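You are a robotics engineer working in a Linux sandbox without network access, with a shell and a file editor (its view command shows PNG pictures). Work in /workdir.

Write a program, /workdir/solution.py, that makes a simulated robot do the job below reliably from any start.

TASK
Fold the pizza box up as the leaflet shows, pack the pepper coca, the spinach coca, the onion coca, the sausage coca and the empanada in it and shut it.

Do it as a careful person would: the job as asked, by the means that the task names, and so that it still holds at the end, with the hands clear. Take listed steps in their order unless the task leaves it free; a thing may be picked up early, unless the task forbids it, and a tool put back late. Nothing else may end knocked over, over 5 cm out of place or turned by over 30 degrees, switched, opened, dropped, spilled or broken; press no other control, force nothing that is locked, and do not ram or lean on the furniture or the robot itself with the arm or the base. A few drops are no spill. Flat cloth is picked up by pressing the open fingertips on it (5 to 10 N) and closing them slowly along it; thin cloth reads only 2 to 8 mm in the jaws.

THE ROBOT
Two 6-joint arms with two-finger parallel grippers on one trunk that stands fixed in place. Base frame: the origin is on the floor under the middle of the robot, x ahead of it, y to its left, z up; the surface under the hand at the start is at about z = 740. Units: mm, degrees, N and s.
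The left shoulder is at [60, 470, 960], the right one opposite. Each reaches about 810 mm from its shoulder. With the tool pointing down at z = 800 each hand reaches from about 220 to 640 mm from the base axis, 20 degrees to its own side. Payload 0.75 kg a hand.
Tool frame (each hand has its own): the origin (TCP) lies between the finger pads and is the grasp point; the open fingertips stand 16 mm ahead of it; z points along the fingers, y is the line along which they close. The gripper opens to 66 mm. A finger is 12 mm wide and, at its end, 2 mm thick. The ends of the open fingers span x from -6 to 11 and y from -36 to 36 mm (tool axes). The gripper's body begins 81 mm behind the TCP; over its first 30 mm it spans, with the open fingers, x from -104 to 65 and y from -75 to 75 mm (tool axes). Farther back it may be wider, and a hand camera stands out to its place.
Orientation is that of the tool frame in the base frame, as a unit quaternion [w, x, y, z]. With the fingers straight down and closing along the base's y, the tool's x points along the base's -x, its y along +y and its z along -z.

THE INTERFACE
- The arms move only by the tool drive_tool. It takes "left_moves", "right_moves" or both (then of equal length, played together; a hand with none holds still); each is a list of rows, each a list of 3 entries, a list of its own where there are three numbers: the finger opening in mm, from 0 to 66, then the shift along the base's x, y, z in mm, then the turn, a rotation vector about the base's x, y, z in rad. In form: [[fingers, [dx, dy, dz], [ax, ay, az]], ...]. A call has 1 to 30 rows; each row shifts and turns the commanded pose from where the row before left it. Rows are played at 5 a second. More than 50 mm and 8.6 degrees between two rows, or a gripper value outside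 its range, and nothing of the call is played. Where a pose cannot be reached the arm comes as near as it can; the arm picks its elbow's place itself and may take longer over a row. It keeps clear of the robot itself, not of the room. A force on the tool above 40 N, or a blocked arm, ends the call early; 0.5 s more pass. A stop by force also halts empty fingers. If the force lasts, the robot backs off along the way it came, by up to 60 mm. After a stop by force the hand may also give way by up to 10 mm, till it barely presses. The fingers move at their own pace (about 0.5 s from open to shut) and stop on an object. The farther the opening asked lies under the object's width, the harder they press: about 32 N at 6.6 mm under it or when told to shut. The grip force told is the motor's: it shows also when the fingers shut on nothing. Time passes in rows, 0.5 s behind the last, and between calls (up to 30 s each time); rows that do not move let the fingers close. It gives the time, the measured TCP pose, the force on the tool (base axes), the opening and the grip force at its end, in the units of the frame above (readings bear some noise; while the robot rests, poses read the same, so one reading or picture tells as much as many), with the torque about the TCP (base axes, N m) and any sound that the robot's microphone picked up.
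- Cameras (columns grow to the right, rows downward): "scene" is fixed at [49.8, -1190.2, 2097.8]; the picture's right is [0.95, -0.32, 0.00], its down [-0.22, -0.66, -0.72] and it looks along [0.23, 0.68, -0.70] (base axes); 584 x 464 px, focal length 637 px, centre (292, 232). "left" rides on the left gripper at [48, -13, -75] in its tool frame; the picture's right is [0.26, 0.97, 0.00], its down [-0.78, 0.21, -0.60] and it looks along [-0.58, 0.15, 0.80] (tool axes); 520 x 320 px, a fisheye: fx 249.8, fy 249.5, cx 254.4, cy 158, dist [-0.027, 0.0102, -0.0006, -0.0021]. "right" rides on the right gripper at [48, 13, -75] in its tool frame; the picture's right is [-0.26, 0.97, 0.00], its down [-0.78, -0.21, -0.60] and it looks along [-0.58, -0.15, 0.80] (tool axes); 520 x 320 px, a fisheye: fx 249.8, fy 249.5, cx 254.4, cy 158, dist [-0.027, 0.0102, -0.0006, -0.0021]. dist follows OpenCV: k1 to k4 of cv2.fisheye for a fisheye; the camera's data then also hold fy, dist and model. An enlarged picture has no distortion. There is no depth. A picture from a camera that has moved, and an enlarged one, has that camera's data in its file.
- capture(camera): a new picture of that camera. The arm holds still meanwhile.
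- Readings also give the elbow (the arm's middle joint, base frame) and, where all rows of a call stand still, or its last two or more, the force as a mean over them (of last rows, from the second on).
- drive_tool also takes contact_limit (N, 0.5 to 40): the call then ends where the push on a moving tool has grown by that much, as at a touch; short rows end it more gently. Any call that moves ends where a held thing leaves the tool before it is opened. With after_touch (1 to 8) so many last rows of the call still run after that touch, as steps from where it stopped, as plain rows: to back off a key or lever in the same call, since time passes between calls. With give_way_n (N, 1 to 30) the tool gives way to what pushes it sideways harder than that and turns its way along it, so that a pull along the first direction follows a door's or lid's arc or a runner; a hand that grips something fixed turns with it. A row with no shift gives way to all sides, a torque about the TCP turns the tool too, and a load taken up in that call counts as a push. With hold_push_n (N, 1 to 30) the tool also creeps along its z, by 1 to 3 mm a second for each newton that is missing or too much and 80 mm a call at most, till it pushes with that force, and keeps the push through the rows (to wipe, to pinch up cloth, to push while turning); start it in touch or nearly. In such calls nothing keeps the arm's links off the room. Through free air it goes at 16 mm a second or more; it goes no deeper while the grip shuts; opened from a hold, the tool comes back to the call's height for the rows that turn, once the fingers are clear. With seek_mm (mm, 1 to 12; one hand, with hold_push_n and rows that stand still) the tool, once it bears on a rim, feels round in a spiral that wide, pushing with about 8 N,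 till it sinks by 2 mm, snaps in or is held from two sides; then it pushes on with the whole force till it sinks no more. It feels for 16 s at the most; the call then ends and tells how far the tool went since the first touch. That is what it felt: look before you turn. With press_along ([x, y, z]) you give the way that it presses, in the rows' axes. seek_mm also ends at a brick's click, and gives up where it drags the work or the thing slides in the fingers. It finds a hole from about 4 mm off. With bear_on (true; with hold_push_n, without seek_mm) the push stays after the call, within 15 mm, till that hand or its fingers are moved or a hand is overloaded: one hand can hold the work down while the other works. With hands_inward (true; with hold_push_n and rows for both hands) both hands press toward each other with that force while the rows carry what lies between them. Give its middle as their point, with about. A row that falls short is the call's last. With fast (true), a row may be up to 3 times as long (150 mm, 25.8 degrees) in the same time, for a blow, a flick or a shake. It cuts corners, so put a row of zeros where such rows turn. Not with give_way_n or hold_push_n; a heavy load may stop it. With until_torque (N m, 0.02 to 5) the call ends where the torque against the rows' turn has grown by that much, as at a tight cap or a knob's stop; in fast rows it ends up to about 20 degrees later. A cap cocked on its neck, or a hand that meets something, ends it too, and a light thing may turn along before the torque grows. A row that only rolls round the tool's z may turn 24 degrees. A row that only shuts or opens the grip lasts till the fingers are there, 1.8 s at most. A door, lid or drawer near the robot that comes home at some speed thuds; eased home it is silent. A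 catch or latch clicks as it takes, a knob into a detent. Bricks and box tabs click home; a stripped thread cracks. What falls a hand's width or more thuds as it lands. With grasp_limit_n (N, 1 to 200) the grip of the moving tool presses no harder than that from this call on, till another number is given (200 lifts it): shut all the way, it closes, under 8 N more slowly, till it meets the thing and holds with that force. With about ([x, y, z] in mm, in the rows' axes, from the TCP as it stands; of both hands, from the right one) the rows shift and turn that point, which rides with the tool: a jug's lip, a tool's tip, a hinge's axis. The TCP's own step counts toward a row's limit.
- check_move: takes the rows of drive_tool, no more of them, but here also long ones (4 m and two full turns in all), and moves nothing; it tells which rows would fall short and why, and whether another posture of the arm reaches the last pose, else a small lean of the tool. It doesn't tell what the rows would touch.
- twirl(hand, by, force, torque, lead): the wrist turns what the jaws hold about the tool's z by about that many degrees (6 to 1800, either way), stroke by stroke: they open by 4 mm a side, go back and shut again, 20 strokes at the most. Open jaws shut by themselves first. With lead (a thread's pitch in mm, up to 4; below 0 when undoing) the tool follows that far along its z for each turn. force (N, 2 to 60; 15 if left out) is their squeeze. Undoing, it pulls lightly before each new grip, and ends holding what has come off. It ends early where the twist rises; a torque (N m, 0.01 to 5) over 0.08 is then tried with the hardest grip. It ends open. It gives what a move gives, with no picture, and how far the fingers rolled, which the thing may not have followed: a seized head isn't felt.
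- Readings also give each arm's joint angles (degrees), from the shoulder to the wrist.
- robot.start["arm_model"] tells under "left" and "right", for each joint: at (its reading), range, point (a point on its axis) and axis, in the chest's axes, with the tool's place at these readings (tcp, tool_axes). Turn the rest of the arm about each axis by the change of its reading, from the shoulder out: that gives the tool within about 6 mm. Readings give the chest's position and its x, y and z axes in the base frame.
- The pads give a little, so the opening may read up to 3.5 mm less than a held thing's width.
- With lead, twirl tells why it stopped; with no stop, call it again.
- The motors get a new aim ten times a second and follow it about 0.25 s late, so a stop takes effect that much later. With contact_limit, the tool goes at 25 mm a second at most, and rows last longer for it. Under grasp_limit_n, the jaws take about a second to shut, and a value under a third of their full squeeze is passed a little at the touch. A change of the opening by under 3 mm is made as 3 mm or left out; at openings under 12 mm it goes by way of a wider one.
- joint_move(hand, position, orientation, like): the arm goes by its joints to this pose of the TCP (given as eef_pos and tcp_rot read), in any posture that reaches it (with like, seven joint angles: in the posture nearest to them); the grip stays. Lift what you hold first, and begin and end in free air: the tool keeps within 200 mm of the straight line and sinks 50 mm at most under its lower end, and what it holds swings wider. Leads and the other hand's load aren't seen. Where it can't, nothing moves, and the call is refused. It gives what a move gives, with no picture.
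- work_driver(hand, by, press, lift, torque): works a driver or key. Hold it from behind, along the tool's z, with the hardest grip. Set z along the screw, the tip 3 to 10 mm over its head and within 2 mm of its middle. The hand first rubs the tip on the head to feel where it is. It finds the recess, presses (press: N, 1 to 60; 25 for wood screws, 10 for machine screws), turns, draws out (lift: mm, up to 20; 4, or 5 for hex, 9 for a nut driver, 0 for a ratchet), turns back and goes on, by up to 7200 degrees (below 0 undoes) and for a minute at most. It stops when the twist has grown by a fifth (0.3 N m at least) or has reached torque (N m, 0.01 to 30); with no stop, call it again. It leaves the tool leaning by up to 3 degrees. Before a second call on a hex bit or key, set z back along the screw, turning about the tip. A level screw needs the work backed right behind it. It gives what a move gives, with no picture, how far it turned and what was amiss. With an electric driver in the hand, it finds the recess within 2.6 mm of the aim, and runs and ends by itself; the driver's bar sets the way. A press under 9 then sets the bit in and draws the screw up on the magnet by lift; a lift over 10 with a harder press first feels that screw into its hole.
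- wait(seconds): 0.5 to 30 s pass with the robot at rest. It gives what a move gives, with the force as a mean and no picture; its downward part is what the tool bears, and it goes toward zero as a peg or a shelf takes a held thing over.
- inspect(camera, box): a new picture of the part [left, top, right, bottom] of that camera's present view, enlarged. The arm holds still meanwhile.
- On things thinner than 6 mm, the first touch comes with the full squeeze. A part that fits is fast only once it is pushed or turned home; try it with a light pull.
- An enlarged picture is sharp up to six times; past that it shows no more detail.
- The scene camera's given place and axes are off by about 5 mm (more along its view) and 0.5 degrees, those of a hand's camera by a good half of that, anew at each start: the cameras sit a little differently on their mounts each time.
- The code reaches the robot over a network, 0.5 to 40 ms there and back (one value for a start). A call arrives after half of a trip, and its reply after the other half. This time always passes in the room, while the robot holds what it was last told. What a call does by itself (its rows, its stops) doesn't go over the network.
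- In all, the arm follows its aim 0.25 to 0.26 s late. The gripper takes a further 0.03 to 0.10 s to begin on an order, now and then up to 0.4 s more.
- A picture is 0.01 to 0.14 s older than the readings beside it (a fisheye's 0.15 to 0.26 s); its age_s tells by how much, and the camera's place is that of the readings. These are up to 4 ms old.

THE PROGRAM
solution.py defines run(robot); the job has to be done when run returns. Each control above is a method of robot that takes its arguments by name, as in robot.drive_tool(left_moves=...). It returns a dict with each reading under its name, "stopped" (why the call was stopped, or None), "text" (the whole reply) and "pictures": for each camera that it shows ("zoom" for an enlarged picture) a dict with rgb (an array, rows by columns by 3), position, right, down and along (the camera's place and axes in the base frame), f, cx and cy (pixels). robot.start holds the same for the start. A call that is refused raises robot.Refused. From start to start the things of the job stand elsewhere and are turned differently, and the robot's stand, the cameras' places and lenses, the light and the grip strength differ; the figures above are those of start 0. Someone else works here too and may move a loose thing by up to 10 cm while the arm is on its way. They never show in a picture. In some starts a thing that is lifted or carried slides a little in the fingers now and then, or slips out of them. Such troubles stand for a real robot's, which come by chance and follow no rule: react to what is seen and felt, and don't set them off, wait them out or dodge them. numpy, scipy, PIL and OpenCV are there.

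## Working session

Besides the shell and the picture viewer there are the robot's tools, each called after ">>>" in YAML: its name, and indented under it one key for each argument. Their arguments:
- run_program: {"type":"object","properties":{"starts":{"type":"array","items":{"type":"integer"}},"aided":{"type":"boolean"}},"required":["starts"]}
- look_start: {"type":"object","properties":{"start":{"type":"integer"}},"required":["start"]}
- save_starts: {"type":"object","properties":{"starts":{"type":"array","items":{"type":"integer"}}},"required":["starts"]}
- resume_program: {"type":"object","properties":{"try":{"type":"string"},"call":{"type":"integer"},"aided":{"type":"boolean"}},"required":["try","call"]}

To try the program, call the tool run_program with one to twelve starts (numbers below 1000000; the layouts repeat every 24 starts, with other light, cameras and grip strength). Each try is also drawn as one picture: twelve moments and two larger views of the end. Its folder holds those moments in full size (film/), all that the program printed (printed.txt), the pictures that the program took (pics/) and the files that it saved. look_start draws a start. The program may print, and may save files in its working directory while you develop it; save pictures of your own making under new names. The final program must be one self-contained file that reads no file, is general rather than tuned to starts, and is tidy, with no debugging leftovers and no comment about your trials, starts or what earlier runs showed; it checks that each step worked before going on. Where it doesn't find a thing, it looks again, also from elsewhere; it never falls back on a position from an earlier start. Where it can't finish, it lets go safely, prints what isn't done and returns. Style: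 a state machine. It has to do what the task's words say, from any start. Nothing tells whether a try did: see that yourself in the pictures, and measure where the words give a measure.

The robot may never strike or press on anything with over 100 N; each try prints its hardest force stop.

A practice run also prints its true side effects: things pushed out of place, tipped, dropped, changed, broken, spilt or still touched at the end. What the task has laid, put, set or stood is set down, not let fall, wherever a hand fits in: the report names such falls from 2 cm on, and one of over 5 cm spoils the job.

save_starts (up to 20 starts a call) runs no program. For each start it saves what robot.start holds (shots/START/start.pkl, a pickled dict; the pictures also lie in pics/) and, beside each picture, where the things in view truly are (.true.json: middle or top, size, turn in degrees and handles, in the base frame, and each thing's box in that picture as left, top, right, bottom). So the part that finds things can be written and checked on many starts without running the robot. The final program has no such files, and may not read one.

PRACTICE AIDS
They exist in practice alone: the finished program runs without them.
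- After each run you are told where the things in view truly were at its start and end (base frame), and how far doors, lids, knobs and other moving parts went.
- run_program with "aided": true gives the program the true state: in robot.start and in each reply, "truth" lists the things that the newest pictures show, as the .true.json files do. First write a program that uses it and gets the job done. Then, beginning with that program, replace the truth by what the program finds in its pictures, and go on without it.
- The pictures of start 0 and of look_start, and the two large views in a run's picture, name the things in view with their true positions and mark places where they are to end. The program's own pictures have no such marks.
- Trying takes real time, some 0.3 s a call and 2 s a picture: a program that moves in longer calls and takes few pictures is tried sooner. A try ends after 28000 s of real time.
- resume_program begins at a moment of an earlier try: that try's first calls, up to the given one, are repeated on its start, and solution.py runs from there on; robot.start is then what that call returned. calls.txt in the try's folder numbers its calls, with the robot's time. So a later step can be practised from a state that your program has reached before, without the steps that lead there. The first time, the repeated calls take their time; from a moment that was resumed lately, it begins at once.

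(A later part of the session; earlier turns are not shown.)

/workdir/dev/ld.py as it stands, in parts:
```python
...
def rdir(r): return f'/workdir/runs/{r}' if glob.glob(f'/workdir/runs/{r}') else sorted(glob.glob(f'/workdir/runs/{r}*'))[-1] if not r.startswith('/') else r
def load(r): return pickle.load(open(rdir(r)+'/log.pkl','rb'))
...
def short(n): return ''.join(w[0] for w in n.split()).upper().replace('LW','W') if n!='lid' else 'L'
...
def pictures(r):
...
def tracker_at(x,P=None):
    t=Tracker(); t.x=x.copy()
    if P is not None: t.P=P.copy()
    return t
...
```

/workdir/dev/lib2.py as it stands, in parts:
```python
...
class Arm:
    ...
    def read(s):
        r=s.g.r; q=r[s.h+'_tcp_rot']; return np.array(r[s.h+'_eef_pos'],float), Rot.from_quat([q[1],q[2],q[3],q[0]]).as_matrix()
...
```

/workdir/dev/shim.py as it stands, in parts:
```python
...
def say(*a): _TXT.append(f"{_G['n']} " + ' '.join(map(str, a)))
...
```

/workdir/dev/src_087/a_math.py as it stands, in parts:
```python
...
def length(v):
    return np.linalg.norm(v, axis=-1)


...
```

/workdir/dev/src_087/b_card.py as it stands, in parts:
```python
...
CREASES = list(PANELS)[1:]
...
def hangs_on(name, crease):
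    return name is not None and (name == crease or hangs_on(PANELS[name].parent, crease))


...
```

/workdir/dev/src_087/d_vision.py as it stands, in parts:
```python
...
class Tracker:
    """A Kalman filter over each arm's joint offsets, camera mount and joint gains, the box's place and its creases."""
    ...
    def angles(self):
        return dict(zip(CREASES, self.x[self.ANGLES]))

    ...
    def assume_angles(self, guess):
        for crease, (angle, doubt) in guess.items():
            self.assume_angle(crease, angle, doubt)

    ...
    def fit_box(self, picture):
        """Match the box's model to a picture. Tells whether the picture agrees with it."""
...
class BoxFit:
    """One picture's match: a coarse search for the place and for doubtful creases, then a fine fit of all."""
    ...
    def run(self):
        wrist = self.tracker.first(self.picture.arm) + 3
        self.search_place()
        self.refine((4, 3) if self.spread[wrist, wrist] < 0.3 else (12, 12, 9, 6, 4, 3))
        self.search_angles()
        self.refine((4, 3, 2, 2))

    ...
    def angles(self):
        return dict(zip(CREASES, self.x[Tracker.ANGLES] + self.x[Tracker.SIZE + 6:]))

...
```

```bash
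cd /workdir && sed -n 75,364p src/d_vision.py; sed 's/  */ /g;s/\[ /[/g' runs/087_start40/say.txt | cut -c1-150 | sed -n '/HEARD/,$p' | head -22
```

```text
        """How many pixels beside each ray the white ends, and whether it does so clearly."""
        steps = np.arange(-reach - 1.5, reach + 1.6, 0.5)
        pixels = self.project(rays[:, None] + across[:, None] * (steps * self.pixel)[:, None])
        white = sample(self.white, pixels)
        drop = (white[:, :-4] - white[:, 4:]) / sample(self.scale, pixels[:, 2:-2])
        steps, inner = steps[2:-2], drop[:, 1:-1]
        peaks = (inner >= drop[:, :-2]) & (inner > drop[:, 2:]) & (inner > 0.13) & self.shows(pixels[:, 3:-3])
        best = (peaks * np.minimum(inner, 0.35) / (1 + (steps[1:-1] / reach) ** 2 * 2)).argmax(1)
        return steps[best + 1] + 0.5 * parabola_peak(drop, best + 1), peaks.any(1)


def finger_lines(width):
    """Points on the fingertips' outlines, the way along each line, and a point inside that finger."""
    a, b = np.array([7.7, width / 2, FINGERTIP]), np.array([-2.6, width / 2, FINGERTIP])
    lines = ((a + Y, np.array([0.2, 0.46, -1]) * 18, 8), (a, b - a, 6), (b, np.array([-0.32, 0.09, -1]) * 25, 8))
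    one = np.array([(start + way * share, unit(way), (2.5, width / 2 + 2, 6))
                    for start, way, count in lines for share in np.linspace(0.2, 0.85, count)])
    return np.moveaxis(np.r_[one, one * [1, -1, 1]], 1, 0)


class Tracker:
    """A Kalman filter over each arm's joint offsets, camera mount and joint gains, the box's place and its creases."""
    PER_ARM = 18
    PLACE, ANGLES = slice(36, 39), slice(39, 39 + len(CREASES))
    SIZE = ANGLES.stop
    PICTURE_DOUBT = np.r_[[0.4] * 3, [0.1] * 3, [0.4] * len(CREASES)]

    def __init__(self):
        self.forget()

    def forget(self):
        self.x, self.guesses = np.zeros(self.SIZE), ()
        arm = [1.2, 1, 1, 2.5, 2, 1.5] + [3] * 3 + [0.3] * 3 + [0.006, 0.012, 0.012, 0.004, 0.006, 0.002]
        self.P = np.diag(np.array(arm * 2 + [300, 300, 90] + [0.2] * len(CREASES)) ** 2)

    def first(self, arm):
        return 0 if arm.name == "left" else self.PER_ARM

    def true_joints(self, arm, read, x=None):
        own = (self.x if x is None else x)[self.first(arm):]
        return read + own[:6] + own[12:18] * (read - arm.usual_joints)

    def motor_joints(self, arm, true):
        own = self.x[self.first(arm):]
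        return arm.usual_joints + (true - own[:6] - arm.usual_joints) / (1 + own[12:18])

    @property
    def place(self):
        return self.x[self.PLACE].copy()

    @property
    def angles(self):
        return dict(zip(CREASES, self.x[self.ANGLES]))

    @property
    def doubts(self):
        return dict(zip(CREASES, np.sqrt(np.diag(self.P))[self.ANGLES]))

    @property
    def place_doubt(self):
        return np.sqrt(np.diag(self.P))[self.PLACE]

    def knows(self, creases, within):
        return not self.guesses and self.place_doubt[2] < 1.2 and all(self.doubts[name] < within for name in creases)

    def assume(self, index, value, doubt):
        self.P[index, :] = self.P[:, index] = 0
        self.x[index], self.P[index, index] = value, doubt ** 2

    def assume_place(self, place, mm, degrees):
        for index, value, doubt in zip(np.r_[self.PLACE], place, (mm, mm, degrees)):
            self.assume(index, value, doubt)

    def assume_angle(self, crease, angle, doubt):
        self.assume(self.ANGLES.start + CREASES.index(crease), angle, doubt)

    def loosen(self, mm, degrees, creases=(), by=0.0):
        """The box may have moved by about so much, and some of its creases too."""
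        doubt = np.r_[np.zeros(self.PLACE.start), mm, mm, degrees, [by * (name in creases) for name in CREASES]]
        self.P += np.diag(doubt ** 2)

    def camera(self, picture, x=None):
        """Where a picture was truly taken from."""
        if picture.arm is None:
            return picture.pose
        arm, mount = picture.arm, (self.x if x is None else x)[self.first(picture.arm):][6:12]
        return arm.linkage.pose(self.true_joints(arm, picture.joints, x)) @ nudged(picture.mount, mount)

    def fit_fingers(self, picture):
        """Find where the camera sits on the hand from the outlines of the fingertips."""
        arm = picture.arm
        span = slice(self.first(arm) + 6, self.first(arm) + 12)
        mount = nudged(picture.mount, self.x[span])
        spread = self.P[span, span] + np.diag([0.25] * 3 + [0.06] * 3) ** 2
        points, along, inside = finger_lines(arm.width)
        image = cv2.GaussianBlur(picture.rgb.astype(np.float32).max(2), (0, 0), 0.7)

        def outline(change):
            at, ahead, within = picture.project(placed(inverse(nudged(mount, change)), [points, points + along, inside]))
            normal = unit((ahead - at)[:, ::-1] * [1, -1])
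            return at, normal * np.sign(((at - within) * normal).sum(1))[:, None]

        change = np.zeros(6)
        if spread[0, 0] > 2:
            slides, logarithm, tries = grid(range(-26, 27), range(-26, 27))[:, None], np.log(image + 10), []
            for depth in np.arange(-7.5, 8, 2.5):
                at, normal = outline(np.r_[mount[:3, 2] * depth, 0, 0, 0])
                rise = sample(logarithm, at + slides + normal * 1.5) - sample(logarithm, at + slides - normal * 1.5)
                score = np.clip(rise, -0.5, 0.6).sum(1)
                tries.append((score.max(), *(-slides[score.argmax(), 0] * (105 - depth) * picture.pixel), depth))
            change[:3] = mount[:3, :3] @ max(tries)[1:]
        for reach in (4, 3, 2, 2):
            at, normal = outline(change)
            steps = np.arange(-reach - 1, reach + 1.1, 0.5)
            profile = sample(image, at[:, None] + normal[:, None] * steps[:, None])
            rise = profile[:, 2:] - profile[:, :-2]
            best = rise[:, 1:-1].argmax(1) + 1
            error, clear = steps[best + 1] + 0.5 * parabola_peak(rise, best), rise[np.arange(len(at)), best] > 10
            J = np.stack([((outline(change + 0.1 * e)[0] - at) * normal).sum(1) / 0.1 for e in np.eye(6)], 1)
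            weight = clear / (1 + (3 * error / reach) ** 2) ** 2 / 0.6 ** 2
            information = J.T @ (J * weight[:, None]) + inverse(spread)
            change += np.linalg.solve(information, J.T @ (weight * error) - inverse(spread) @ change)
        if (clear & (abs(error) < 1)).sum() > 24:
            gain = self.P[:, span] @ inverse(spread)
            self.x = self.x + gain @ change
            self.P = self.P - gain @ (spread - inverse(information)) @ gain.T

    def assume_angles(self, guess):
        for crease, (angle, doubt) in guess.items():
            self.assume_angle(crease, angle, doubt)

    def expect_either(self, *guesses):
        """Some creases are in one of several states, each given as angles with their doubts."""
        self.guesses = guesses
        self.assume_angles(guesses[0])

    def possible_angles(self):
        """The states that the box may be in, as far as is known."""
        angles, doubts = self.angles, self.doubts
        for guess, sign in product(self.guesses or [{}], (-1.5, 0, 1.5)):
            states = {**{name: (angles[name], doubts[name]) for name in CREASES}, **guess}
            yield {name: angle + sign * doubt for name, (angle, doubt) in states.items()}

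    def second_thought(self, fit):
        """Search anew for each panel that is not where it was thought to be, in case that fits far better."""
        for crease in fit.contradicted:
            doubter = copy.deepcopy(self)
            doubter.assume_angles({name: (angle, 20) for name, angle in self.angles.items() if hangs_on(name, crease)})
            other = BoxFit(doubter, fit.picture, fit.guess)
            other.run()
            if other.matched > fit.matched + 8 and other.score > fit.score + 20 and abs(other.x - fit.x)[self.ANGLES].max() > 12:
                return other
        return fit

    def fit_box(self, picture):
        """Match the box's model to a picture. Tells whether the picture agrees with it."""
        fits = []
        for guess in self.guesses or [{}]:
            self.assume_angles(guess)
            fits.append(BoxFit(self, picture, guess))
            fits[-1].run()
        fit = max(fits, key=lambda fit: fit.score)
        self.assume_angles(fit.guess)
        fit = self.second_thought(fit)
        if fit.matched < min(max(0.5 * fit.expected, 40), max(0.75 * fit.expected, 20)):
            return fit.expected < 25 or fit.matched > 0.55 * fit.expected
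        close = [other for other in fits if other.score > fit.score - 12]
        if all(abs(other.x - fit.x)[self.ANGLES].max() < 10 for other in close):
            self.x, self.P, self.guesses = fit.x[:self.SIZE], inverse(fit.information)[:self.SIZE, :self.SIZE], ()
        return True


class BoxFit:
    """One picture's match: a coarse search for the place and for doubtful creases, then a fine fit of all."""

    def __init__(self, tracker, picture, guess):
        self.tracker, self.picture, self.guess = tracker, picture, guess
        self.prior = np.r_[tracker.x, np.zeros(len(tracker.PICTURE_DOUBT))]
        self.x = self.prior.copy()
        self.spread = np.diag(np.r_[np.zeros(tracker.SIZE), tracker.PICTURE_DOUBT ** 2])
        self.spread[:tracker.SIZE, :tracker.SIZE] = tracker.P
        self.information = inverse(self.spread)
        self.open = np.array([doubt > 2.5 for doubt in tracker.doubts.values()])
        self.matched, self.expected, self.contradicted = 0, 0, []

    def run(self):
        wrist = self.tracker.first(self.picture.arm) + 3
        self.search_place()
        self.refine((4, 3) if self.spread[wrist, wrist] < 0.3 else (12, 12, 9, 6, 4, 3))
        self.search_angles()
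        self.refine((4, 3, 2, 2))

    @property
    def score(self):
        return self.matched - (self.expected - self.matched)

    def camera(self, x):
        """The camera's pose in the box's frame."""
        T = inverse(planar(x[Tracker.PLACE])) @ self.tracker.camera(self.picture, x)
        return nudged(T, x[Tracker.SIZE:][:6])

    def angles(self):
        return dict(zip(CREASES, self.x[Tracker.ANGLES] + self.x[Tracker.SIZE + 6:]))

    def sensitivity(self):
        """How the camera's pose and the creases change with the state."""
        G, here, first = np.zeros((6 + len(CREASES), len(self.x))), self.camera(self.x), self.tracker.first(self.picture.arm)
        for k in np.r_[first:first + Tracker.PER_ARM, Tracker.PLACE]:
            G[:6, k] = difference(self.camera(self.x + 1e-3 * np.eye(len(self.x))[k]), here) / 1e-3
        G[6:, Tracker.ANGLES], G[:, Tracker.SIZE:] = np.eye(len(CREASES)), np.eye(len(G))
        return G

    def settled(self):
        """The samples that hang on no crease whose angle is still open."""
        return ~SOLID.turns_with[:, self.open].any(1)[SOLID.panels]

    def support(self, maps, camera, points, across):
        """How well the picture bears out each edge point, seen from a camera or from each of many."""
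        view = inverse(camera)
        at = self.picture.project(placed(view, points))
        way = self.picture.project(placed(view, points + across)) - at
        heading = np.rint(bearing(way[..., 1], way[..., 0]) / 30).astype(int) % 12
        return (maps[(heading, *self.picture.cells(at))] - 0.3) * self.picture.shows(at)

    def search_place(self):
        camera = self.camera(self.x)
        G = self.sensitivity()[:6]
        doubt = np.sqrt(np.diag(G @ self.spread @ G.T))
        mm, degrees = self.tracker.place_doubt[:2].max() + doubt[3:5].max() * camera[2, 3] / 57, doubt[5]
        points, across, _ = SOLID.edges(self.angles(), camera[:3, 3], self.picture.pixel, self.settled())
        if len(points) < 20:
            return
        pick = np.linspace(0, len(points) - 1, min(len(points), 160)).astype(int)
        best = np.zeros(3)
        reach = np.clip(3 * np.array([mm, mm, degrees]), [4, 4, 1.5], [110, 110, 24])
        for _ in range(2):
            slack = int(np.clip(reach[0] / 9 / (camera[2, 3] * self.picture.pixel), 2, 8))
            moves = best + grid(*(np.linspace(-r, r, n) for r, n in zip(reach, (17, 17, 11))))
            score = self.support(self.picture.edge_maps(slack), inverse(planar(moves, 0)) @ camera, points[pick], across[pick])
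            best = moves[(score.sum(1) - 0.5 * ((moves / [mm + 1, mm + 1, degrees + 0.5]) ** 2).sum(1)).argmax()]
            reach = reach / 4
            if slack == 2:
                break
        self.x[Tracker.PLACE] += np.r_[(planar(self.x[Tracker.PLACE])[:2, :2] @ best[:2]), best[2]]

    def search_angles(self):
        maps, camera = self.picture.edge_maps(2), self.camera(self.x)
        for k in np.flatnonzero(self.open):
            name, index = CREASES[k], Tracker.ANGLES.start + k
            self.open[k] = False
            among = SOLID.turns_with[SOLID.panels, k] & self.settled()
            doubt = np.sqrt(self.spread[index, index])
            reach = max(3 * doubt, 24)
            tries = np.arange(-reach, reach + 1, 0.7 if name in ("back wall", "lid") else 1.5)
            tries = tries[abs(self.prior[index] + tries - 60) < 130]
            scores = np.array([self.support(maps, camera, *SOLID.edges(
                {**self.angles(), name: self.prior[index] + off}, camera[:3, 3], self.picture.pixel, among)[:2]).sum()
                for off in tries])
            ranks = scores - np.minimum(0.5 * (tries / doubt) ** 2, 5)
            best = ranks.argmax()
            rivals = ranks[abs(tries - tries[best]) > 12]
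            if among.any() and scores[best] > 2 and ranks[best] > rivals.max(initial=-9) + 1:
                self.x[index] = self.prior[index] + tries[best]
            else:
                self.open[k] = True

    def refine(self, reaches):
        for reach in reaches:
            camera, angles, picture = self.camera(self.x), self.angles(), self.picture
            points, across, index = SOLID.edges(angles, camera[:3, 3], picture.pixel, self.settled())
            keep = picture.shows(picture.project(placed(inverse(camera), points)))
            keep &= placed(planar(self.x[Tracker.PLACE]), points)[:, 0] > STAND_EDGE + 5
            points, across, index = points[keep], across[keep], index[keep]
            sight = points - camera[:3, 3]
            span = length(sight) * picture.pixel
            error, found = picture.find_edges(unit(sight) @ camera[:3, :3], across @ camera[:3, :3], reach)
            hinges, axes = SOLID.crease_axes(angles)
            lever = (np.cross(axes, points[:, None] - hinges) * across[:, None]).sum(2) * SOLID.turns_with[SOLID.panels[index]]
            J = np.c_[-across, -np.radians(np.cross(sight, across)), np.radians(lever)] / span[:, None] @ self.sensitivity()
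            doubt = 0.5 ** 2 + (SOLID.doubt[index] / span) ** 2
            change, slack = np.zeros(len(self.x)), inverse(self.spread)
            for scale in (reach / 2, reach / 3):
                weight = found / (1 + (error - J @ change) ** 2 / (scale ** 2 + doubt)) ** 2 / doubt / max(4, scale ** 2)
                self.information = J.T @ (J * weight[:, None]) + slack
                change = np.linalg.solve(self.information, J.T @ (weight * error) - slack @ (self.x - self.prior))
            self.x += change
        met = found & ((error - J @ change) ** 2 < 1 + doubt)
        self.matched, self.expected = met.sum(), len(met)
        own = {name: met[SOLID.panels[index] == k] for k, name in enumerate(CREASES, 1)}
        self.contradicted = [name for name, hits in own.items() if len(hits) >= 10 and hits.mean() < 0.35]
362 HEARD seat:2039 click, click
365 fold_front>fold_front 394 48 156 FW=90 WT=84~2(81) IW=96~2(98) RFE=90 LS=90 LFE=90
365 fold_front>fold_wings 394 48 156 WT=84~2(81)
367 fold_wings>fold_wings 393 47 156 WT=84~2(81)
379 fold_wings>fold_wings 418 41 173 WT=84~2(81) RS=93(92)
400 fold_wings>fold_wings 414 37 173 RW=11(14)
415 2ND WT:84>57(81)
417 fold_wings>fold_wings 419 42 169 WT=53~8(81) RW=11(14) LW=4(2) err[0 3 1]
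437 fold_wings>fold_wings 430 46 164 IW=89~15(98) RW=10(14) LW=13(11)
448 fold_wings>fold_wings 400 98 179 WT=52~5(81) IW=89~14(98) err[1 3 1]
466 fold_wings>fold_wings 401 98 178 WT=56~5(81) RW=97
485 fold_wings>fold_wings 403 99 178 LW=100 err[2 4 0]
485 fold_wings>fold_flap 403 99 178 err[2 4 0]
506 fold_flap>fold_flap 409 95 177 LF=12
525 fold_flap>fold_flap 408 97 177 LF=62
525 fold_flap>raise_lid 408 97 177 
543 raise_lid>raise_lid 405 101 178 WT=57~4(81) IW=88~13(98) BW=21
543 raise_lid>pack 405 101 178 WT=57~4(81) IW=88~13(98)
543 pack>find_foods 405 101 178 WT=57~4(81) IW=88~13(98)
549 find_foods>pack 405 101 178 WT=57~4(81) IW=88~13(98)
561 pack>pack 359 41 180 WT=57~4(81) IW=88~13(98)
581 pack>pack 358 41 180 WT=58~4(81) IW=32~5(98)
```

```bash
cd /workdir && grep -H "2ND" runs/087*/say.txt | sed 's/  */ /g;s/runs\///;s/say.txt://' | cut -c1-150; cat src/h_front.py | sed -n 1,160p
```

```text
087_start25/654 2ND LF:58>113(52)
087_start33/152 2ND RS:96>75(95)
087_start37/184 2ND RS:101>97(95) LFE:-18>-35(0)
087_start39/670 2ND LS:90>75(90)
087_start39/693 2ND LS:75>89(90)
087_start40/415 2ND WT:84>57(81)


# ---------------------------------------------------------------- the front

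def ray(degrees):
    """The way in which a panel of the front points when it is bent so far in all."""
    return Z * sin(degrees) - Y * cos(degrees)


class Front(Skill):
    """Raise the front wall, roll the inner wall over it and squeeze the two together.

    The other hand first lifts the box, so that a finger gets under the card. Then it holds a side upright,
    which makes that side's ear a stop for the wall.
    """
    WIDTH, LIFT = 60.0, 45.0
    HINGE = np.array([0, -91.5, THICKNESS / 2])
    # the states that the front can be left in: each crease's angle and its doubt
    LOCKED = dict(zip(FRONT_CHAIN + FRONT_EARS, ((90, 1), (84, 2.4), (96, 2.4), (90, 1), (90, 1))))
    SPRUNG = dict(zip(FRONT_CHAIN + FRONT_EARS, ((51, 5), (44, 7), (65, 8), (86, 2.4), (86, 2.4))))
    RAISED = dict(zip(FRONT_CHAIN + FRONT_EARS, ((36, 9), (3, 2), (3, 10), (86, 2.4), (86, 2.4))))
    RAISING = ((12, 90), (25, 86), (40, 84), (55, 84), (70, 84), (85, 84))
    LEAVING = ((70, 84), (55, 84), (42, 84), (45, 125))
    # the wall's angle, the bend above it, and the push on the inner wall
    ROLLING = ((30, 0, 0), (45, 0, 0), (60, 0, 0), (75, 3, 0), (88, 8, 2), (90, 25, 3), (90, 42, 3), (90, 55, 4))
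    # the bend above the wall, the tool's lean, the push, the squeeze, and how far along the inner wall
    CLOSING = ((70, 33, 3, 0, 40), (85, 25, 4, 0, 40), (100, 15, 4, 0, 40), (112, 8, 4, 0, 40), (124, 3, 4, 1, 40),
               (136, 0, 3, 2, 42), (148, 0, 3, 2, 44), (158, 0, 1, 3, 45))

    def __init__(self, rig, angles=None):
        super().__init__(rig, angles)
        self.wall = self.angles.get("front wall", 0)
        self.bend = self.angles.get("wall top", 0) + self.angles.get("inner wall", 0)
        self.helpers, self.raises = [Grip(rig, (50, 25), angles=angles)], ["front wall"]

    def ways(self):
        for u, flip in product((0, -25, 25), (1, -1)):
            yield abs(u) / 60, u, flip

    def setup(self, u, flip):
        self.hinge, self.flip = self.HINGE + X * u, flip

    def finger_at(self, offset, tipped, width, finger):
        """The pose with the fingertip nearer the lid (1) or the other one (-1) at an offset from the wall's crease."""
        return tip_at(self.hinge + offset, attitude(lean(Y, tipped), Y * self.flip), finger * self.flip * width / 2)

    def under(self, offset):
        return self.finger_at(offset, 35, self.WIDTH, -1)

    @staticmethod
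    def on_inner_wall(wall, bend, along):
        return WALL * ray(wall) + 6.5 * ray(wall + min(0.6 * bend, 90)) + along * ray(wall + bend) + 2 * ray(wall + bend - 90)

    def rolling(self, wall, bend, push):
        width = np.interp(wall + bend, (30, 75), (30, self.WIDTH))
        return self.finger_at(self.on_inner_wall(wall, bend, 40), 36, width, 1), width, -push * ray(wall + bend - 90)

    def straddling(self, wall):
        return self.finger_at(44 * ray(wall) + 6 * ray(wall - 90), 36, OPEN, -1), OPEN, NO_FORCE

    def closing(self, bend, tipped, push, squeeze, along):
        offset = self.on_inner_wall(90, bend, along)
        width = (offset[1] + THICKNESS / 2) / cos(tipped)
        return self.finger_at(offset, tipped, width, 1), width - squeeze, 2 * Y * (push > 1) - push * Z

    def outline(self):
        raising = [self.under(-120 * Y + 2.5 * Z), self.under(84 * ray(85)), self.under(125 * ray(45))]
        rolling = [self.rolling(*self.ROLLING[k])[0] for k in (0, 4, 7)] + [self.closing(*row)[0] for row in self.CLOSING[1::3]]
        if self.bend >= 25:
            return [self.straddling(self.wall)[0]] + rolling[2:]
        return raising + rolling if self.wall < 22 else rolling

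    def run(self):
        (holder,) = self.helpers
        if self.wall < 22 and self.bend < 25:
            self.raise_wall(holder)
        else:
            holder.take()
            holder.stand_at(holder.UPRIGHT)
        self.roll()
        self.squeeze()
        self.seat(holder)
        self.tracker.loosen(5, 2.5, SIDES, 1)
        if self.rig.is_locked:
            self.tracker.expect_either(self.LOCKED)
        self.arm.glide(RELAX, Step(width=50), STILL, STILL, Step(shifted(self.arm.aim, 80 * Z)))
        holder.let_go()

    def raise_wall(self, holder):
        arm = self.arm
        holder.take()
        self.sight(self.under(-125 * Y + 70 * Z))
        self.hover(self.under(-120 * Y + 12.5 * Z))
        arm.move(self.step(self.under(-118 * Y + 2.5 * Z)), pace=6)
        self.tracker.assume_angles({**self.RAISED, "front wall": (20, 20)})
        self.tracker.loosen(3, 1.5, SIDES, 2)
        holder.arm.move(self.step(shifted(holder.at(), self.LIFT * Z)), STILL, pace=12)
        arm.move(self.step(self.under(-93 * Y + 2.5 * Z)), STILL, pace=8)
        holder.stand_at(holder.UPRIGHT)
        arm.move(*(self.step(self.under(reach * ray(angle))) for angle, reach in self.RAISING + self.LEAVING), pace=12)
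        self.tracker.assume_angles(self.RAISED)
        self.sight(shifted(self.rolling(30, 0, 0)[0], 60 * Z - 35 * Y), 40)
        self.wall = self.rig.angles["front wall"]
        if self.wall < 22:
            raise Stopped("the front wall has not come up")

    def roll(self):
        """Bring the wall upright and bend the inner wall down behind it, from however far it was bent before."""
        if self.bend < 25:
            first = max(self.wall - 9, 21)
            rows = [self.rolling(wall, max(bend, self.bend), push) for wall, bend, push in ((first, 0, 0),) + self.ROLLING
                    if wall >= first]
            off, beyond = 9 * ray(first + self.bend - 90), 28 * ray(first + self.bend)
        else:
            rows = [self.straddling(wall) for wall in np.linspace(self.wall, 90, 6)]
            rows += [self.rolling(*row) for row in self.ROLLING if row[1] > self.bend]
            off, beyond = np.zeros(3), -35 * lean(Y, 36)
        rows += [self.closing(*row) for row in self.CLOSING if row[0] > min(self.bend - 15, 150)]
        entry, width, _ = rows[0]
        self.fly(shifted(entry, off + beyond + 40 * Z), width)
        self.hover(shifted(entry, off + beyond))
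        self.tracker.expect_either(self.LOCKED, self.SPRUNG, self.RAISED)
        self.arm.move(self.step(shifted(entry, off)), *(self.step(*row) for row in rows), STILL, pace=12, late=True,
                      grasp_limit_n=200)

    def on_front_wall(self, height, tipped=0.0):
        return self.finger_at(height * Z - THICKNESS / 2 * Y, tipped, self.arm.width, -1)

    def squeeze(self):
        """Scrape the tabs along the base into their slots, with the outer finger set on the wall anew each time."""
        arm = self.arm
        for push, lift in ((0, 0), (0, 0), (-4, 0), (-4, 3), (-8, 3), (-8, 6), (-12, 6)):
            arm.move(self.step(self.on_front_wall(8.5), 0, push * Y + lift * Z), STILL, STILL, pace=5)
            if arm.width < 11:
                break

    def seat(self, holder):
        """Get the tabs home. A side that is not quite upright is in their way, so the other hand sways the one it holds."""
        for first, last in ((0, 0), (-1, 1), (1, -1), (-1, 0.5), (0.5, -0.5)):
            self.arm.move(self.step(force=-3 * Z), STILL, STILL, self.step(force=-9 * Z), STILL, STILL, grasp_limit_n=5)
            if self.rig.is_locked:
                break
            self.pull_down(holder, np.linspace(first, last, 28))

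    def pull_down(self, holder, sways):
        """Take the two walls higher up and rock them, which works the inner one down."""
        arm = self.arm
        arm.move(Step(None, arm.width + 6, NO_FORCE), STILL, self.step(self.on_front_wall(24)), pace=5)
        arm.move(Step(width=0), STILL, STILL, grasp_limit_n=200)
        self.rig.move({arm: [self.step(self.on_front_wall(22), None, -14 * Z), STILL], holder.arm: holder.sway(sways[:1])}, 5)
        down = arm.push_for(30, 24)
        rocking = [self.step(self.on_front_wall(22 - 3 * share, 6 * sin(1260 * share)), None, down)
                   for share in np.linspace(0, 1, len(sways) + 1)[1:]]
        self.rig.move({arm: rocking + [STILL], holder.arm: holder.sway(sways)}, spin=5)
```

```bash
cd /workdir && cat src/b_card.py | sed -n 1,100p
```

```text
# ---------------------------------------------------------------- the box
# Its frame: the origin on the table under the middle of the base, u across the box, v from the front to
# the lid. Each panel is given as it lies in the flat blank, with a point of its crease and the way out.

Panel = namedtuple("Panel", "parent crease out outline")
THICKNESS = 3.0
WALL = 51.2
SIDES = ("right side", "left side")
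FRONT_EARS = ("right front ear", "left front ear")
BACK_EARS = ("right back ear", "left back ear")
WINGS = ("right lid wing", "left lid wing")
FRONT_CHAIN = ("front wall", "wall top", "inner wall")
FLAP = "lid flap"


def blank_panels():
    def strip(parent, v0, v1, half0, half1):
        outline = np.array([(half0, v0), (half1, v1), (-half1, v1), (-half0, v0)])
        return Panel(parent, Y * v0, Y * np.sign(v1 - v0), outline)

    panels = {
        "base": strip(None, -91.5, 91.5, 101.5, 101.5),
        "front wall": strip("base", -91.5, -142.7, 102, 102),
        "wall top": strip("front wall", -142.7, -149.2, 98, 98),
        "inner wall": strip("wall top", -149.2, -199.8, 98, 95),
        "back wall": strip("base", 91.5, 142.7, 102, 102),
        "lid": strip("back wall", 142.7, 315.6, 97, 97),
        FLAP: strip("lid", 315.6, 357.6, 92, 80)}
    side = np.array([(101.5, -88.2), (152.7, -88.2), (152.7, 88.2), (101.5, 88.2)])
    ear = np.array([(104.5, 88.2), (150.9, 88.2), (150.9, 127), (141, 146.8), (104.5, 146.8)])
    wing = np.array([(97, 149), (108, 152), (116, 159), (124, 169), (132, 182), (139, 196), (139, 292.5), (97, 308)])
    for k, u in enumerate((1, -1)):
        panels[SIDES[k]] = Panel("base", X * u * 101.5, X * u, side * [u, 1])
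        panels[WINGS[k]] = Panel("lid", np.array([u * 97, 245, 0.0]), X * u, wing * [u, 1])
        for names, v in ((FRONT_EARS, -1), (BACK_EARS, 1)):
            panels[names[k]] = Panel(SIDES[k], np.array([u * 101.5, v * 88.2, 0]), Y * v, ear * [u, v])
    return panels


PANELS = blank_panels()
CREASES = list(PANELS)[1:]
SLOTS = [np.array([(37, -87), (74, -87), (74, -83), (37, -83)]) * [u, 1.0] for u in (1, -1)]
TABS = [np.array([(38.5, -202.4), (71.5, -202.4), (71.5, -199), (38.5, -199)]) * [u, 1.0] for u in (1, -1)]


def panel_poses(angles):
    """For each panel the pose that takes it from the flat blank's middle plane to where it is folded."""
    poses = {"base": pose(Z * THICKNESS / 2)}
    for name in CREASES:
        panel = PANELS[name]
        poses[name] = poses[panel.parent] @ swing(panel.crease, np.cross(panel.out, Z), angles.get(name, 0))
    return poses


def hangs_on(name, crease):
    return name is not None and (name == crease or hangs_on(PANELS[name].parent, crease))


def filled(outline, spacing=8):
    """Points all over a flat panel."""
    corners = outline.astype(np.float32)
    inner = [p for p in grid(*map(np.arange, corners.min(0), corners.max(0), (spacing, spacing)))
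             if cv2.pointPolygonTest(corners, tuple(p), False) > 0]
    rim = [np.linspace(a, b, int(length(a - b) / 5) + 2) for a, b in zip(outline, np.roll(outline, 1, 0))]
    return np.pad(np.vstack(inner + rim), ((0, 0), (0, 1)))


PANEL_POINTS = {name: filled(panel.outline) for name, panel in PANELS.items()}


def card_points(angles, but=()):
    return np.vstack([placed(T, PANEL_POINTS[name]) for name, T in panel_poses(angles).items() if name not in but])


def card_corners(angles):
    return np.vstack([placed(T, np.pad(PANELS[name].outline, ((0, 0), (0, 1))))
                      for name, T in panel_poses(angles).items()])


def springback(bent):
    """Where a crease comes to rest after it was bent this far."""
    return np.maximum(0.63 * bent - 10.5, 0)


class Solid:
    """The box as slabs with white faces and brown cut edges, to tell which edges a camera can see."""
    BROWN, WHITE = 0, 1
    MOST_FACES = 10

    def __init__(self):
        slabs = [(name, panel.outline, THICKNESS / 2, False) for name, panel in PANELS.items()]
        slabs += [("inner wall", tab, THICKNESS / 2, False) for tab in TABS]
        slabs += [("base", slot, THICKNESS / 2 + 0.05, True) for slot in SLOTS]
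        self.owners = [list(PANELS).index(slab[0]) for slab in slabs]
        self.planes = np.tile([0, 0, 1, -1e4], (len(slabs), self.MOST_FACES, 1))
        self.colours = np.zeros(self.planes.shape[:2], int)
        samples = []
        for k, (name, outline, half, is_hole) in enumerate(slabs):
```

```bash
cd /workdir && cat > dev/q15.py <<'E'
exec(open('/workdir/dev/ld.py').read())
def probe(s,fit):
    out=[]
    for crease in fit.contradicted:
        d=copy.deepcopy(s); d.assume_angles({n:(a,20) for n,a in s.angles.items() if hangs_on(n,crease)})
        o=BoxFit(d,fit.picture,fit.guess); o.run()
        if o.matched>fit.matched+8 and o.score>fit.score+20 and abs(o.x-fit.x)[s.ANGLES].max()>12: out.append((crease,o))
    REC.append((fit,out)); return fit
Tracker.second_thought=probe
for r in sys.argv[1:]:
    r=r.split('/')[-1]; ns=[int(l.split()[0]) for l in open(rdir(r)+'/say.txt') if ' 2ND ' in l]
    L,K=load(r)
    def bad(k):
        A=k['truth'][1]; return [n for n,a,d in zip(CREASES,k['x0'][39:],np.sqrt(np.diag(k['P0']))[39:]) if n in k['truth'][2] and n in A and abs(A[n]-a)>12 and d<=2.5]
    if not any(k['n'] in ns or bad(k) for k in K): continue
    for k,p in pictures(r):
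        if not(k['n'] in ns or bad(k)): continue
        t=tracker_at(k['x0'],k['P0']); t.guesses=k['g0']; REC=[]; t.fit_box(p); fit,out=REC[0]; A=k['truth'][1]
        for c,o in out:
            print(r,k['n'],short(c),f"m{fit.matched}/{fit.expected}>{o.matched}/{o.expected} gain {o.score-fit.score}",' '.join(f"{short(m)}:{a:.0f}>{b:.0f}({A.get(m,0):.0f})" for m,a,b in zip(CREASES,fit.x[39:],o.x[39:]) if abs(a-b)>5),flush=True)
E
(timeout 550 python3 dev/q15.py runs/087* runs/085* > /tmp/a.txt 2>&1 &  timeout 550 python3 dev/q15.py runs/086* > /tmp/b.txt 2>&1; wait); cat /tmp/a.txt /tmp/b.txt | cut -c1-140 | head -90
```

```text
087_start25 654 LF m153/302>172/292 gain 48 LF:58>113(52)
087_start33 152 RS m29/66>40/63 gain 25 RS:96>75(95)
087_start37 184 RS m173/252>189/217 gain 67 LFE:-18>-35(0)
087_start37 184 LFE m173/252>195/240 gain 56 LFE:-18>5(0)
087_start39 670 LS m98/174>114/167 gain 39 LS:90>75(90)
087_start39 693 LS m213/276>234/274 gain 44 LS:75>89(90)
087_start40 415 WT m97/166>122/164 gain 52 WT:84>57(81)
Traceback (most recent call last):
  File "/workdir/dev/q15.py", line 11, in <module>
    r=r.split('/')[-1]; ns=[int(l.split()[0]) for l in open(rdir(r)+'/say.txt') if ' 2ND ' in l]
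                                                       ~~~~^^^^^^^^^^^^^^^^^^^^
FileNotFoundError: [Errno 2] No such file or directory: '/workdir/runs/085_start11/say.txt'
086_start26 271 LBE m226/289>252/289 gain 52 LBE:-27>-42(-43)
086_start26 275 LBE m272/349>300/350 gain 55 LBE:-27>-43(-43)
086_start26 291 LBE m173/248>191/243 gain 41 LBE:-27>-44(-43)
086_start36 270 LFE m73/104>83/90 gain 34 LFE:96>54(52)
086_start43 694 FW m216/302>292/390 gain 64 FW:89>43(44) WT:84>48(55) IW:101>73(66)
086_start43 824 FW m75/111>84/90 gain 39 FW:90>106(40)
```

```bash
cd /workdir && cat > dev/q16.py <<'E'
exec(open('/workdir/dev/ld.py').read())
for r in sys.argv[1:]:
    r=r.split('/')[-1]; L,K=load(r); prev={}
    for l in L:
        if any(w in l['where'] for w in ('take:23','carry','aim_at','lower','let_go:23')): break
        out=[]
        for n,t in l['foods'].items():
            c=np.array(t['centre'])
            if n in prev and length(c-prev[n][0])>3: out.append(f"{n[:3]} {(c-prev[n][0]).round().astype(int)} since {prev[n][1]}")
            prev[n]=(c,l['n'])
        if out: print(r,l['n'],l['where'][:30],'box',l['truth'][0][:3].round(),out[0],len(out))
E
python3 dev/q16.py runs/087* runs/086* | cut -c1-150; cat src/e_room.py
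```

```text
087_start24 250  box [395. 200. 163.] pep [-4  7  0] since 249 2
087_start33 271  box [404. 214. 156.] oni [ 1 12  0] since 270 1
087_start33 275 picture:1299<look<inspect box [404. 214. 156.] spi [ 4 14  0] since 265 1
087_start33 291 picture:1299<look<inspect box [407. 213. 155.] pep [ 9 15  0] since 265 1
087_start33 298  box [395. 233. 155.] oni [1 9 0] since 297 1
087_start33 302 picture:1299<look<inspect box [395. 233. 155.] spi [ 4 11  0] since 293 1
087_start33 317 picture:1299<look<inspect box [393. 234. 155.] pep [ 5 12  0] since 293 1
087_start44 33  box [371. 193. 162.] pep [7 9 0] since 32 3
087_start44 273  box [ 361.  142. -173.] pep [-7  1  0] since 272 2
087_start45 85  box [397.  17. 160.] pep [5 9 0] since 84 3
087_start45 199  box [371.  38. 157.] pep [-3 12  0] since 198 3
087_start45 228  box [395.  40. 158.] pep [4 8 0] since 227 3
086_start44 33  box [369. 195. 161.] pep [ 9 12  0] since 32 3
086_start44 95  box [380. 214. 159.] pep [11 18  0] since 94 3
086_start44 286  box [ 362.  143. -172.] pep [-16   3   0] since 285 3


# ---------------------------------------------------------------- seeing the room

class Chart:
    """A square grid laid over the table, on which pictures are drawn as if from above."""

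    def __init__(self, corner, size, cell):
        self.corner, self.cell = np.array(corner, float), cell
        self.shape = tuple(int(side / cell) for side in size)
        self.points = (self.corner + cell * grid(*map(range, self.shape))).reshape(self.shape + (2,))

    def index(self, points):
        cells = np.clip(np.rint((points[..., :2] - self.corner) / self.cell), 0, np.array(self.shape) - 1).astype(int)
        return cells[..., 0], cells[..., 1]

    def draw(self, picture, camera, z=TABLE):
        """The picture's colours on the level plane at z, and where it shows that plane."""
        points = placed(inverse(camera), np.dstack([self.points, np.full(self.shape, z)]))
        pixels = picture.project(points).astype(np.float32)
        seen = picture.shows(pixels) & (points[..., 2] > 0.2 * length(points))
        return cv2.remap(picture.rgb, pixels, None, cv2.INTER_LINEAR).astype(np.float32), seen

    def mask(self, polygons, margin=0.0):
        image = np.zeros(self.shape, np.uint8)
        for polygon in polygons:
            corners = np.rint((polygon[:, 1::-1] - self.corner[::-1]) / self.cell * 16).astype(np.int32)
            cv2.fillPoly(image, [corners], 1, shift=4)
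        return self.distance(image > 0) <= margin

    def distance(self, mask):
        return np.minimum(cv2.distanceTransform(np.uint8(~mask), cv2.DIST_L2, 5), 1e3) * self.cell

    def match(self, evidence, polygons, yaws, band):
        """The score and the (x, y, yaw) at which a shape best covers the evidence, with none in a band round it."""
        reach = self.cell * int(max(length(polygon).max() for polygon in polygons) / self.cell + band / self.cell + 1)
        stamp, found = Chart((-reach, -reach), (2 * reach + self.cell,) * 2, self.cell), []
        for yaw in yaws:
            distance = stamp.distance(stamp.mask([polygon @ turn(Z, yaw)[:2, :2].T for polygon in polygons]))
            inside, around = distance == 0, (distance > 0) & (distance <= band)
            kernel = np.float32(inside / inside.sum() - around / around.sum())
            score = cv2.filter2D(np.float32(evidence), -1, kernel, borderType=cv2.BORDER_CONSTANT)
            found.append((score.max(), *self.points[np.unravel_index(score.argmax(), self.shape)], yaw))
        return max(found)[0], np.array(max(found)[1:])


TABLE_CHART = Chart((100, -850), (800, 1700), 4)


def redness(rgb):
    return np.log((rgb[..., 0] + 5) / (rgb[..., 2] + 5))


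def whiteness(rgb, seen):
    """1 for white, -1 for brown, 0 for what is hidden or dark."""
    value = np.clip((0.38 - redness(rgb)) / 0.15, -1, 1)
    bright = rgb[..., 2] > 0.5 * np.percentile(rgb[..., 2][seen], 90)
    return value * seen * ((value < 0) | bright)


def find_blank(views):
    """Where the flat blank lies, roughly, from pictures and the poses of their cameras."""
    evidence = np.mean([whiteness(*TABLE_CHART.draw(*view)) for view in views], 0)
    return TABLE_CHART.match(evidence, [panel.outline for panel in PANELS.values()], range(0, 360, 4), 30)


class Room:
    """How high things stand on and round the table: the robot's stand, the leaflet and the boards."""
    BOARDS = ((265, 100), (180, 100))
    STAND_TOP, STAND_BERTH = 845, 8
    LEAFLET_SLOPE, LEAFLET_HEIGHT, LADEN_BOARD = 1.5, 275, 32
    FIRM_FROM = 280

    def __init__(self):
        self.boards = []
        self.leaflet = np.zeros(TABLE_CHART.shape, bool)
        self.update()

    def chart(self, views, box):
        """Find the leaflet and the boards in pictures taken while the flat blank lies at this pose."""
        chart = TABLE_CHART
        blank = chart.mask([placed(box, np.pad(panel.outline, ((0, 0), (0, 1)))) for panel in PANELS.values()], 10)
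        white = np.array([whiteness(*chart.draw(*view)) for view in views])
        ahead = (chart.points[..., 0] > 400) & ~blank
        solid = ahead & (white.max(0) > 0.5) & ((white < -0.5).sum(0) < 0.34 * (white > 0.5).sum(0))
        solid = cv2.morphologyEx(np.uint8(solid), cv2.MORPH_OPEN, np.ones((4, 4), np.uint8))
        self.leaflet = cv2.morphologyEx(solid, cv2.MORPH_CLOSE, np.ones((15, 15), np.uint8)) > 0
        self.find_boards(views, blank | self.leaflet)

    def find_boards(self, views, taken):
        chart, total, count = TABLE_CHART, 0, 0
        for view in views:
            rgb, seen = chart.draw(*view, TABLE + 10)
            wood = seen & (redness(rgb) > 0.4) & ~taken
            if wood.sum() > 500:
                yellow = np.log(rgb + 3) @ [-0.6, 1, -0.4]
                total, count = total + wood * np.clip((yellow - np.median(yellow[wood])) / 0.06 - 0.6, -1, 1), count + wood
        evidence, self.boards = total / np.maximum(count, 1), []
        for side in (1, -1):
            half = np.where(side * chart.points[..., 1] > 0, evidence, -1)
            found = [(*chart.match(half, [rectangle(*size)[:, :2]], range(0, 180, 4), 16), size) for size in self.BOARDS]
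            score, place, size = max(found, key=lambda match: match[0])
            if score > 0.5:
                self.boards.append((place, size))
        self.update()

    def update(self):
        chart = TABLE_CHART
        boards = chart.mask([placed(planar(place), rectangle(*size)) for place, size in self.boards])
        slope = np.minimum(chart.distance(~self.leaflet) * self.LEAFLET_SLOPE, self.LEAFLET_HEIGHT)
        heights = np.maximum(slope, boards * self.LADEN_BOARD)
        stand = chart.points[..., 0] <= STAND_EDGE + self.STAND_BERTH
        heights[stand] = self.STAND_TOP - TABLE
        self.room_left = chart.distance(boards | self.leaflet)
        levels = np.arange(0, 300, 10)
        spans = np.array([chart.distance(heights > level) for level in levels], np.float32)
        above = np.maximum(levels[:, None] - levels - 5, 0)
        self.gaps = np.array([np.hypot(spans, rise[:, None, None]).min(0) for rise in above], np.float32)

    def gap(self, points):
        """How far points are from the things in the room."""
        level = np.clip((points[..., 2] - TABLE) // 10, 0, len(self.gaps) - 1).astype(int)
        return self.gaps[(level, *TABLE_CHART.index(points))]

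    def ease(self, paths):
        """How well the hand stays clear of the room along each path; below 0 it does not."""
        body, fingers = placed(paths, HAND_CORNERS), placed(paths, FINGER_CORNERS)
        return np.min([(self.gap(body).min(-1) - 8) / 6, (self.gap(fingers).min(-1) - 4) / 6,
                       (body[..., 2].min(-1) - TABLE - 12) / 6], axis=(0, -1))

    def card_gap(self, boxes, angles):
        """How far the box, at each of these poses, lies from the boards, the leaflet and the stand."""
        rim = np.unique(np.rint(card_points(angles)[:, :2] / 12) * 12, axis=0)
        rim = rim[(cKDTree(rim).query(rim, 5)[0][:, -1] > 13)]
        gap = self.room_left[TABLE_CHART.index(placed(boxes, np.pad(rim, ((0, 0), (0, 1)))))].min(-1)
        return np.minimum(gap, self.stand_gap(boxes, card_corners(angles)))

    @staticmethod
    def stand_gap(boxes, card):
        """How far from the stand those points of the card are that do not fit under it."""
        return placed(boxes, card[card[:, 2] > 20])[..., 0].min(-1, initial=1e3) - STAND_EDGE
```

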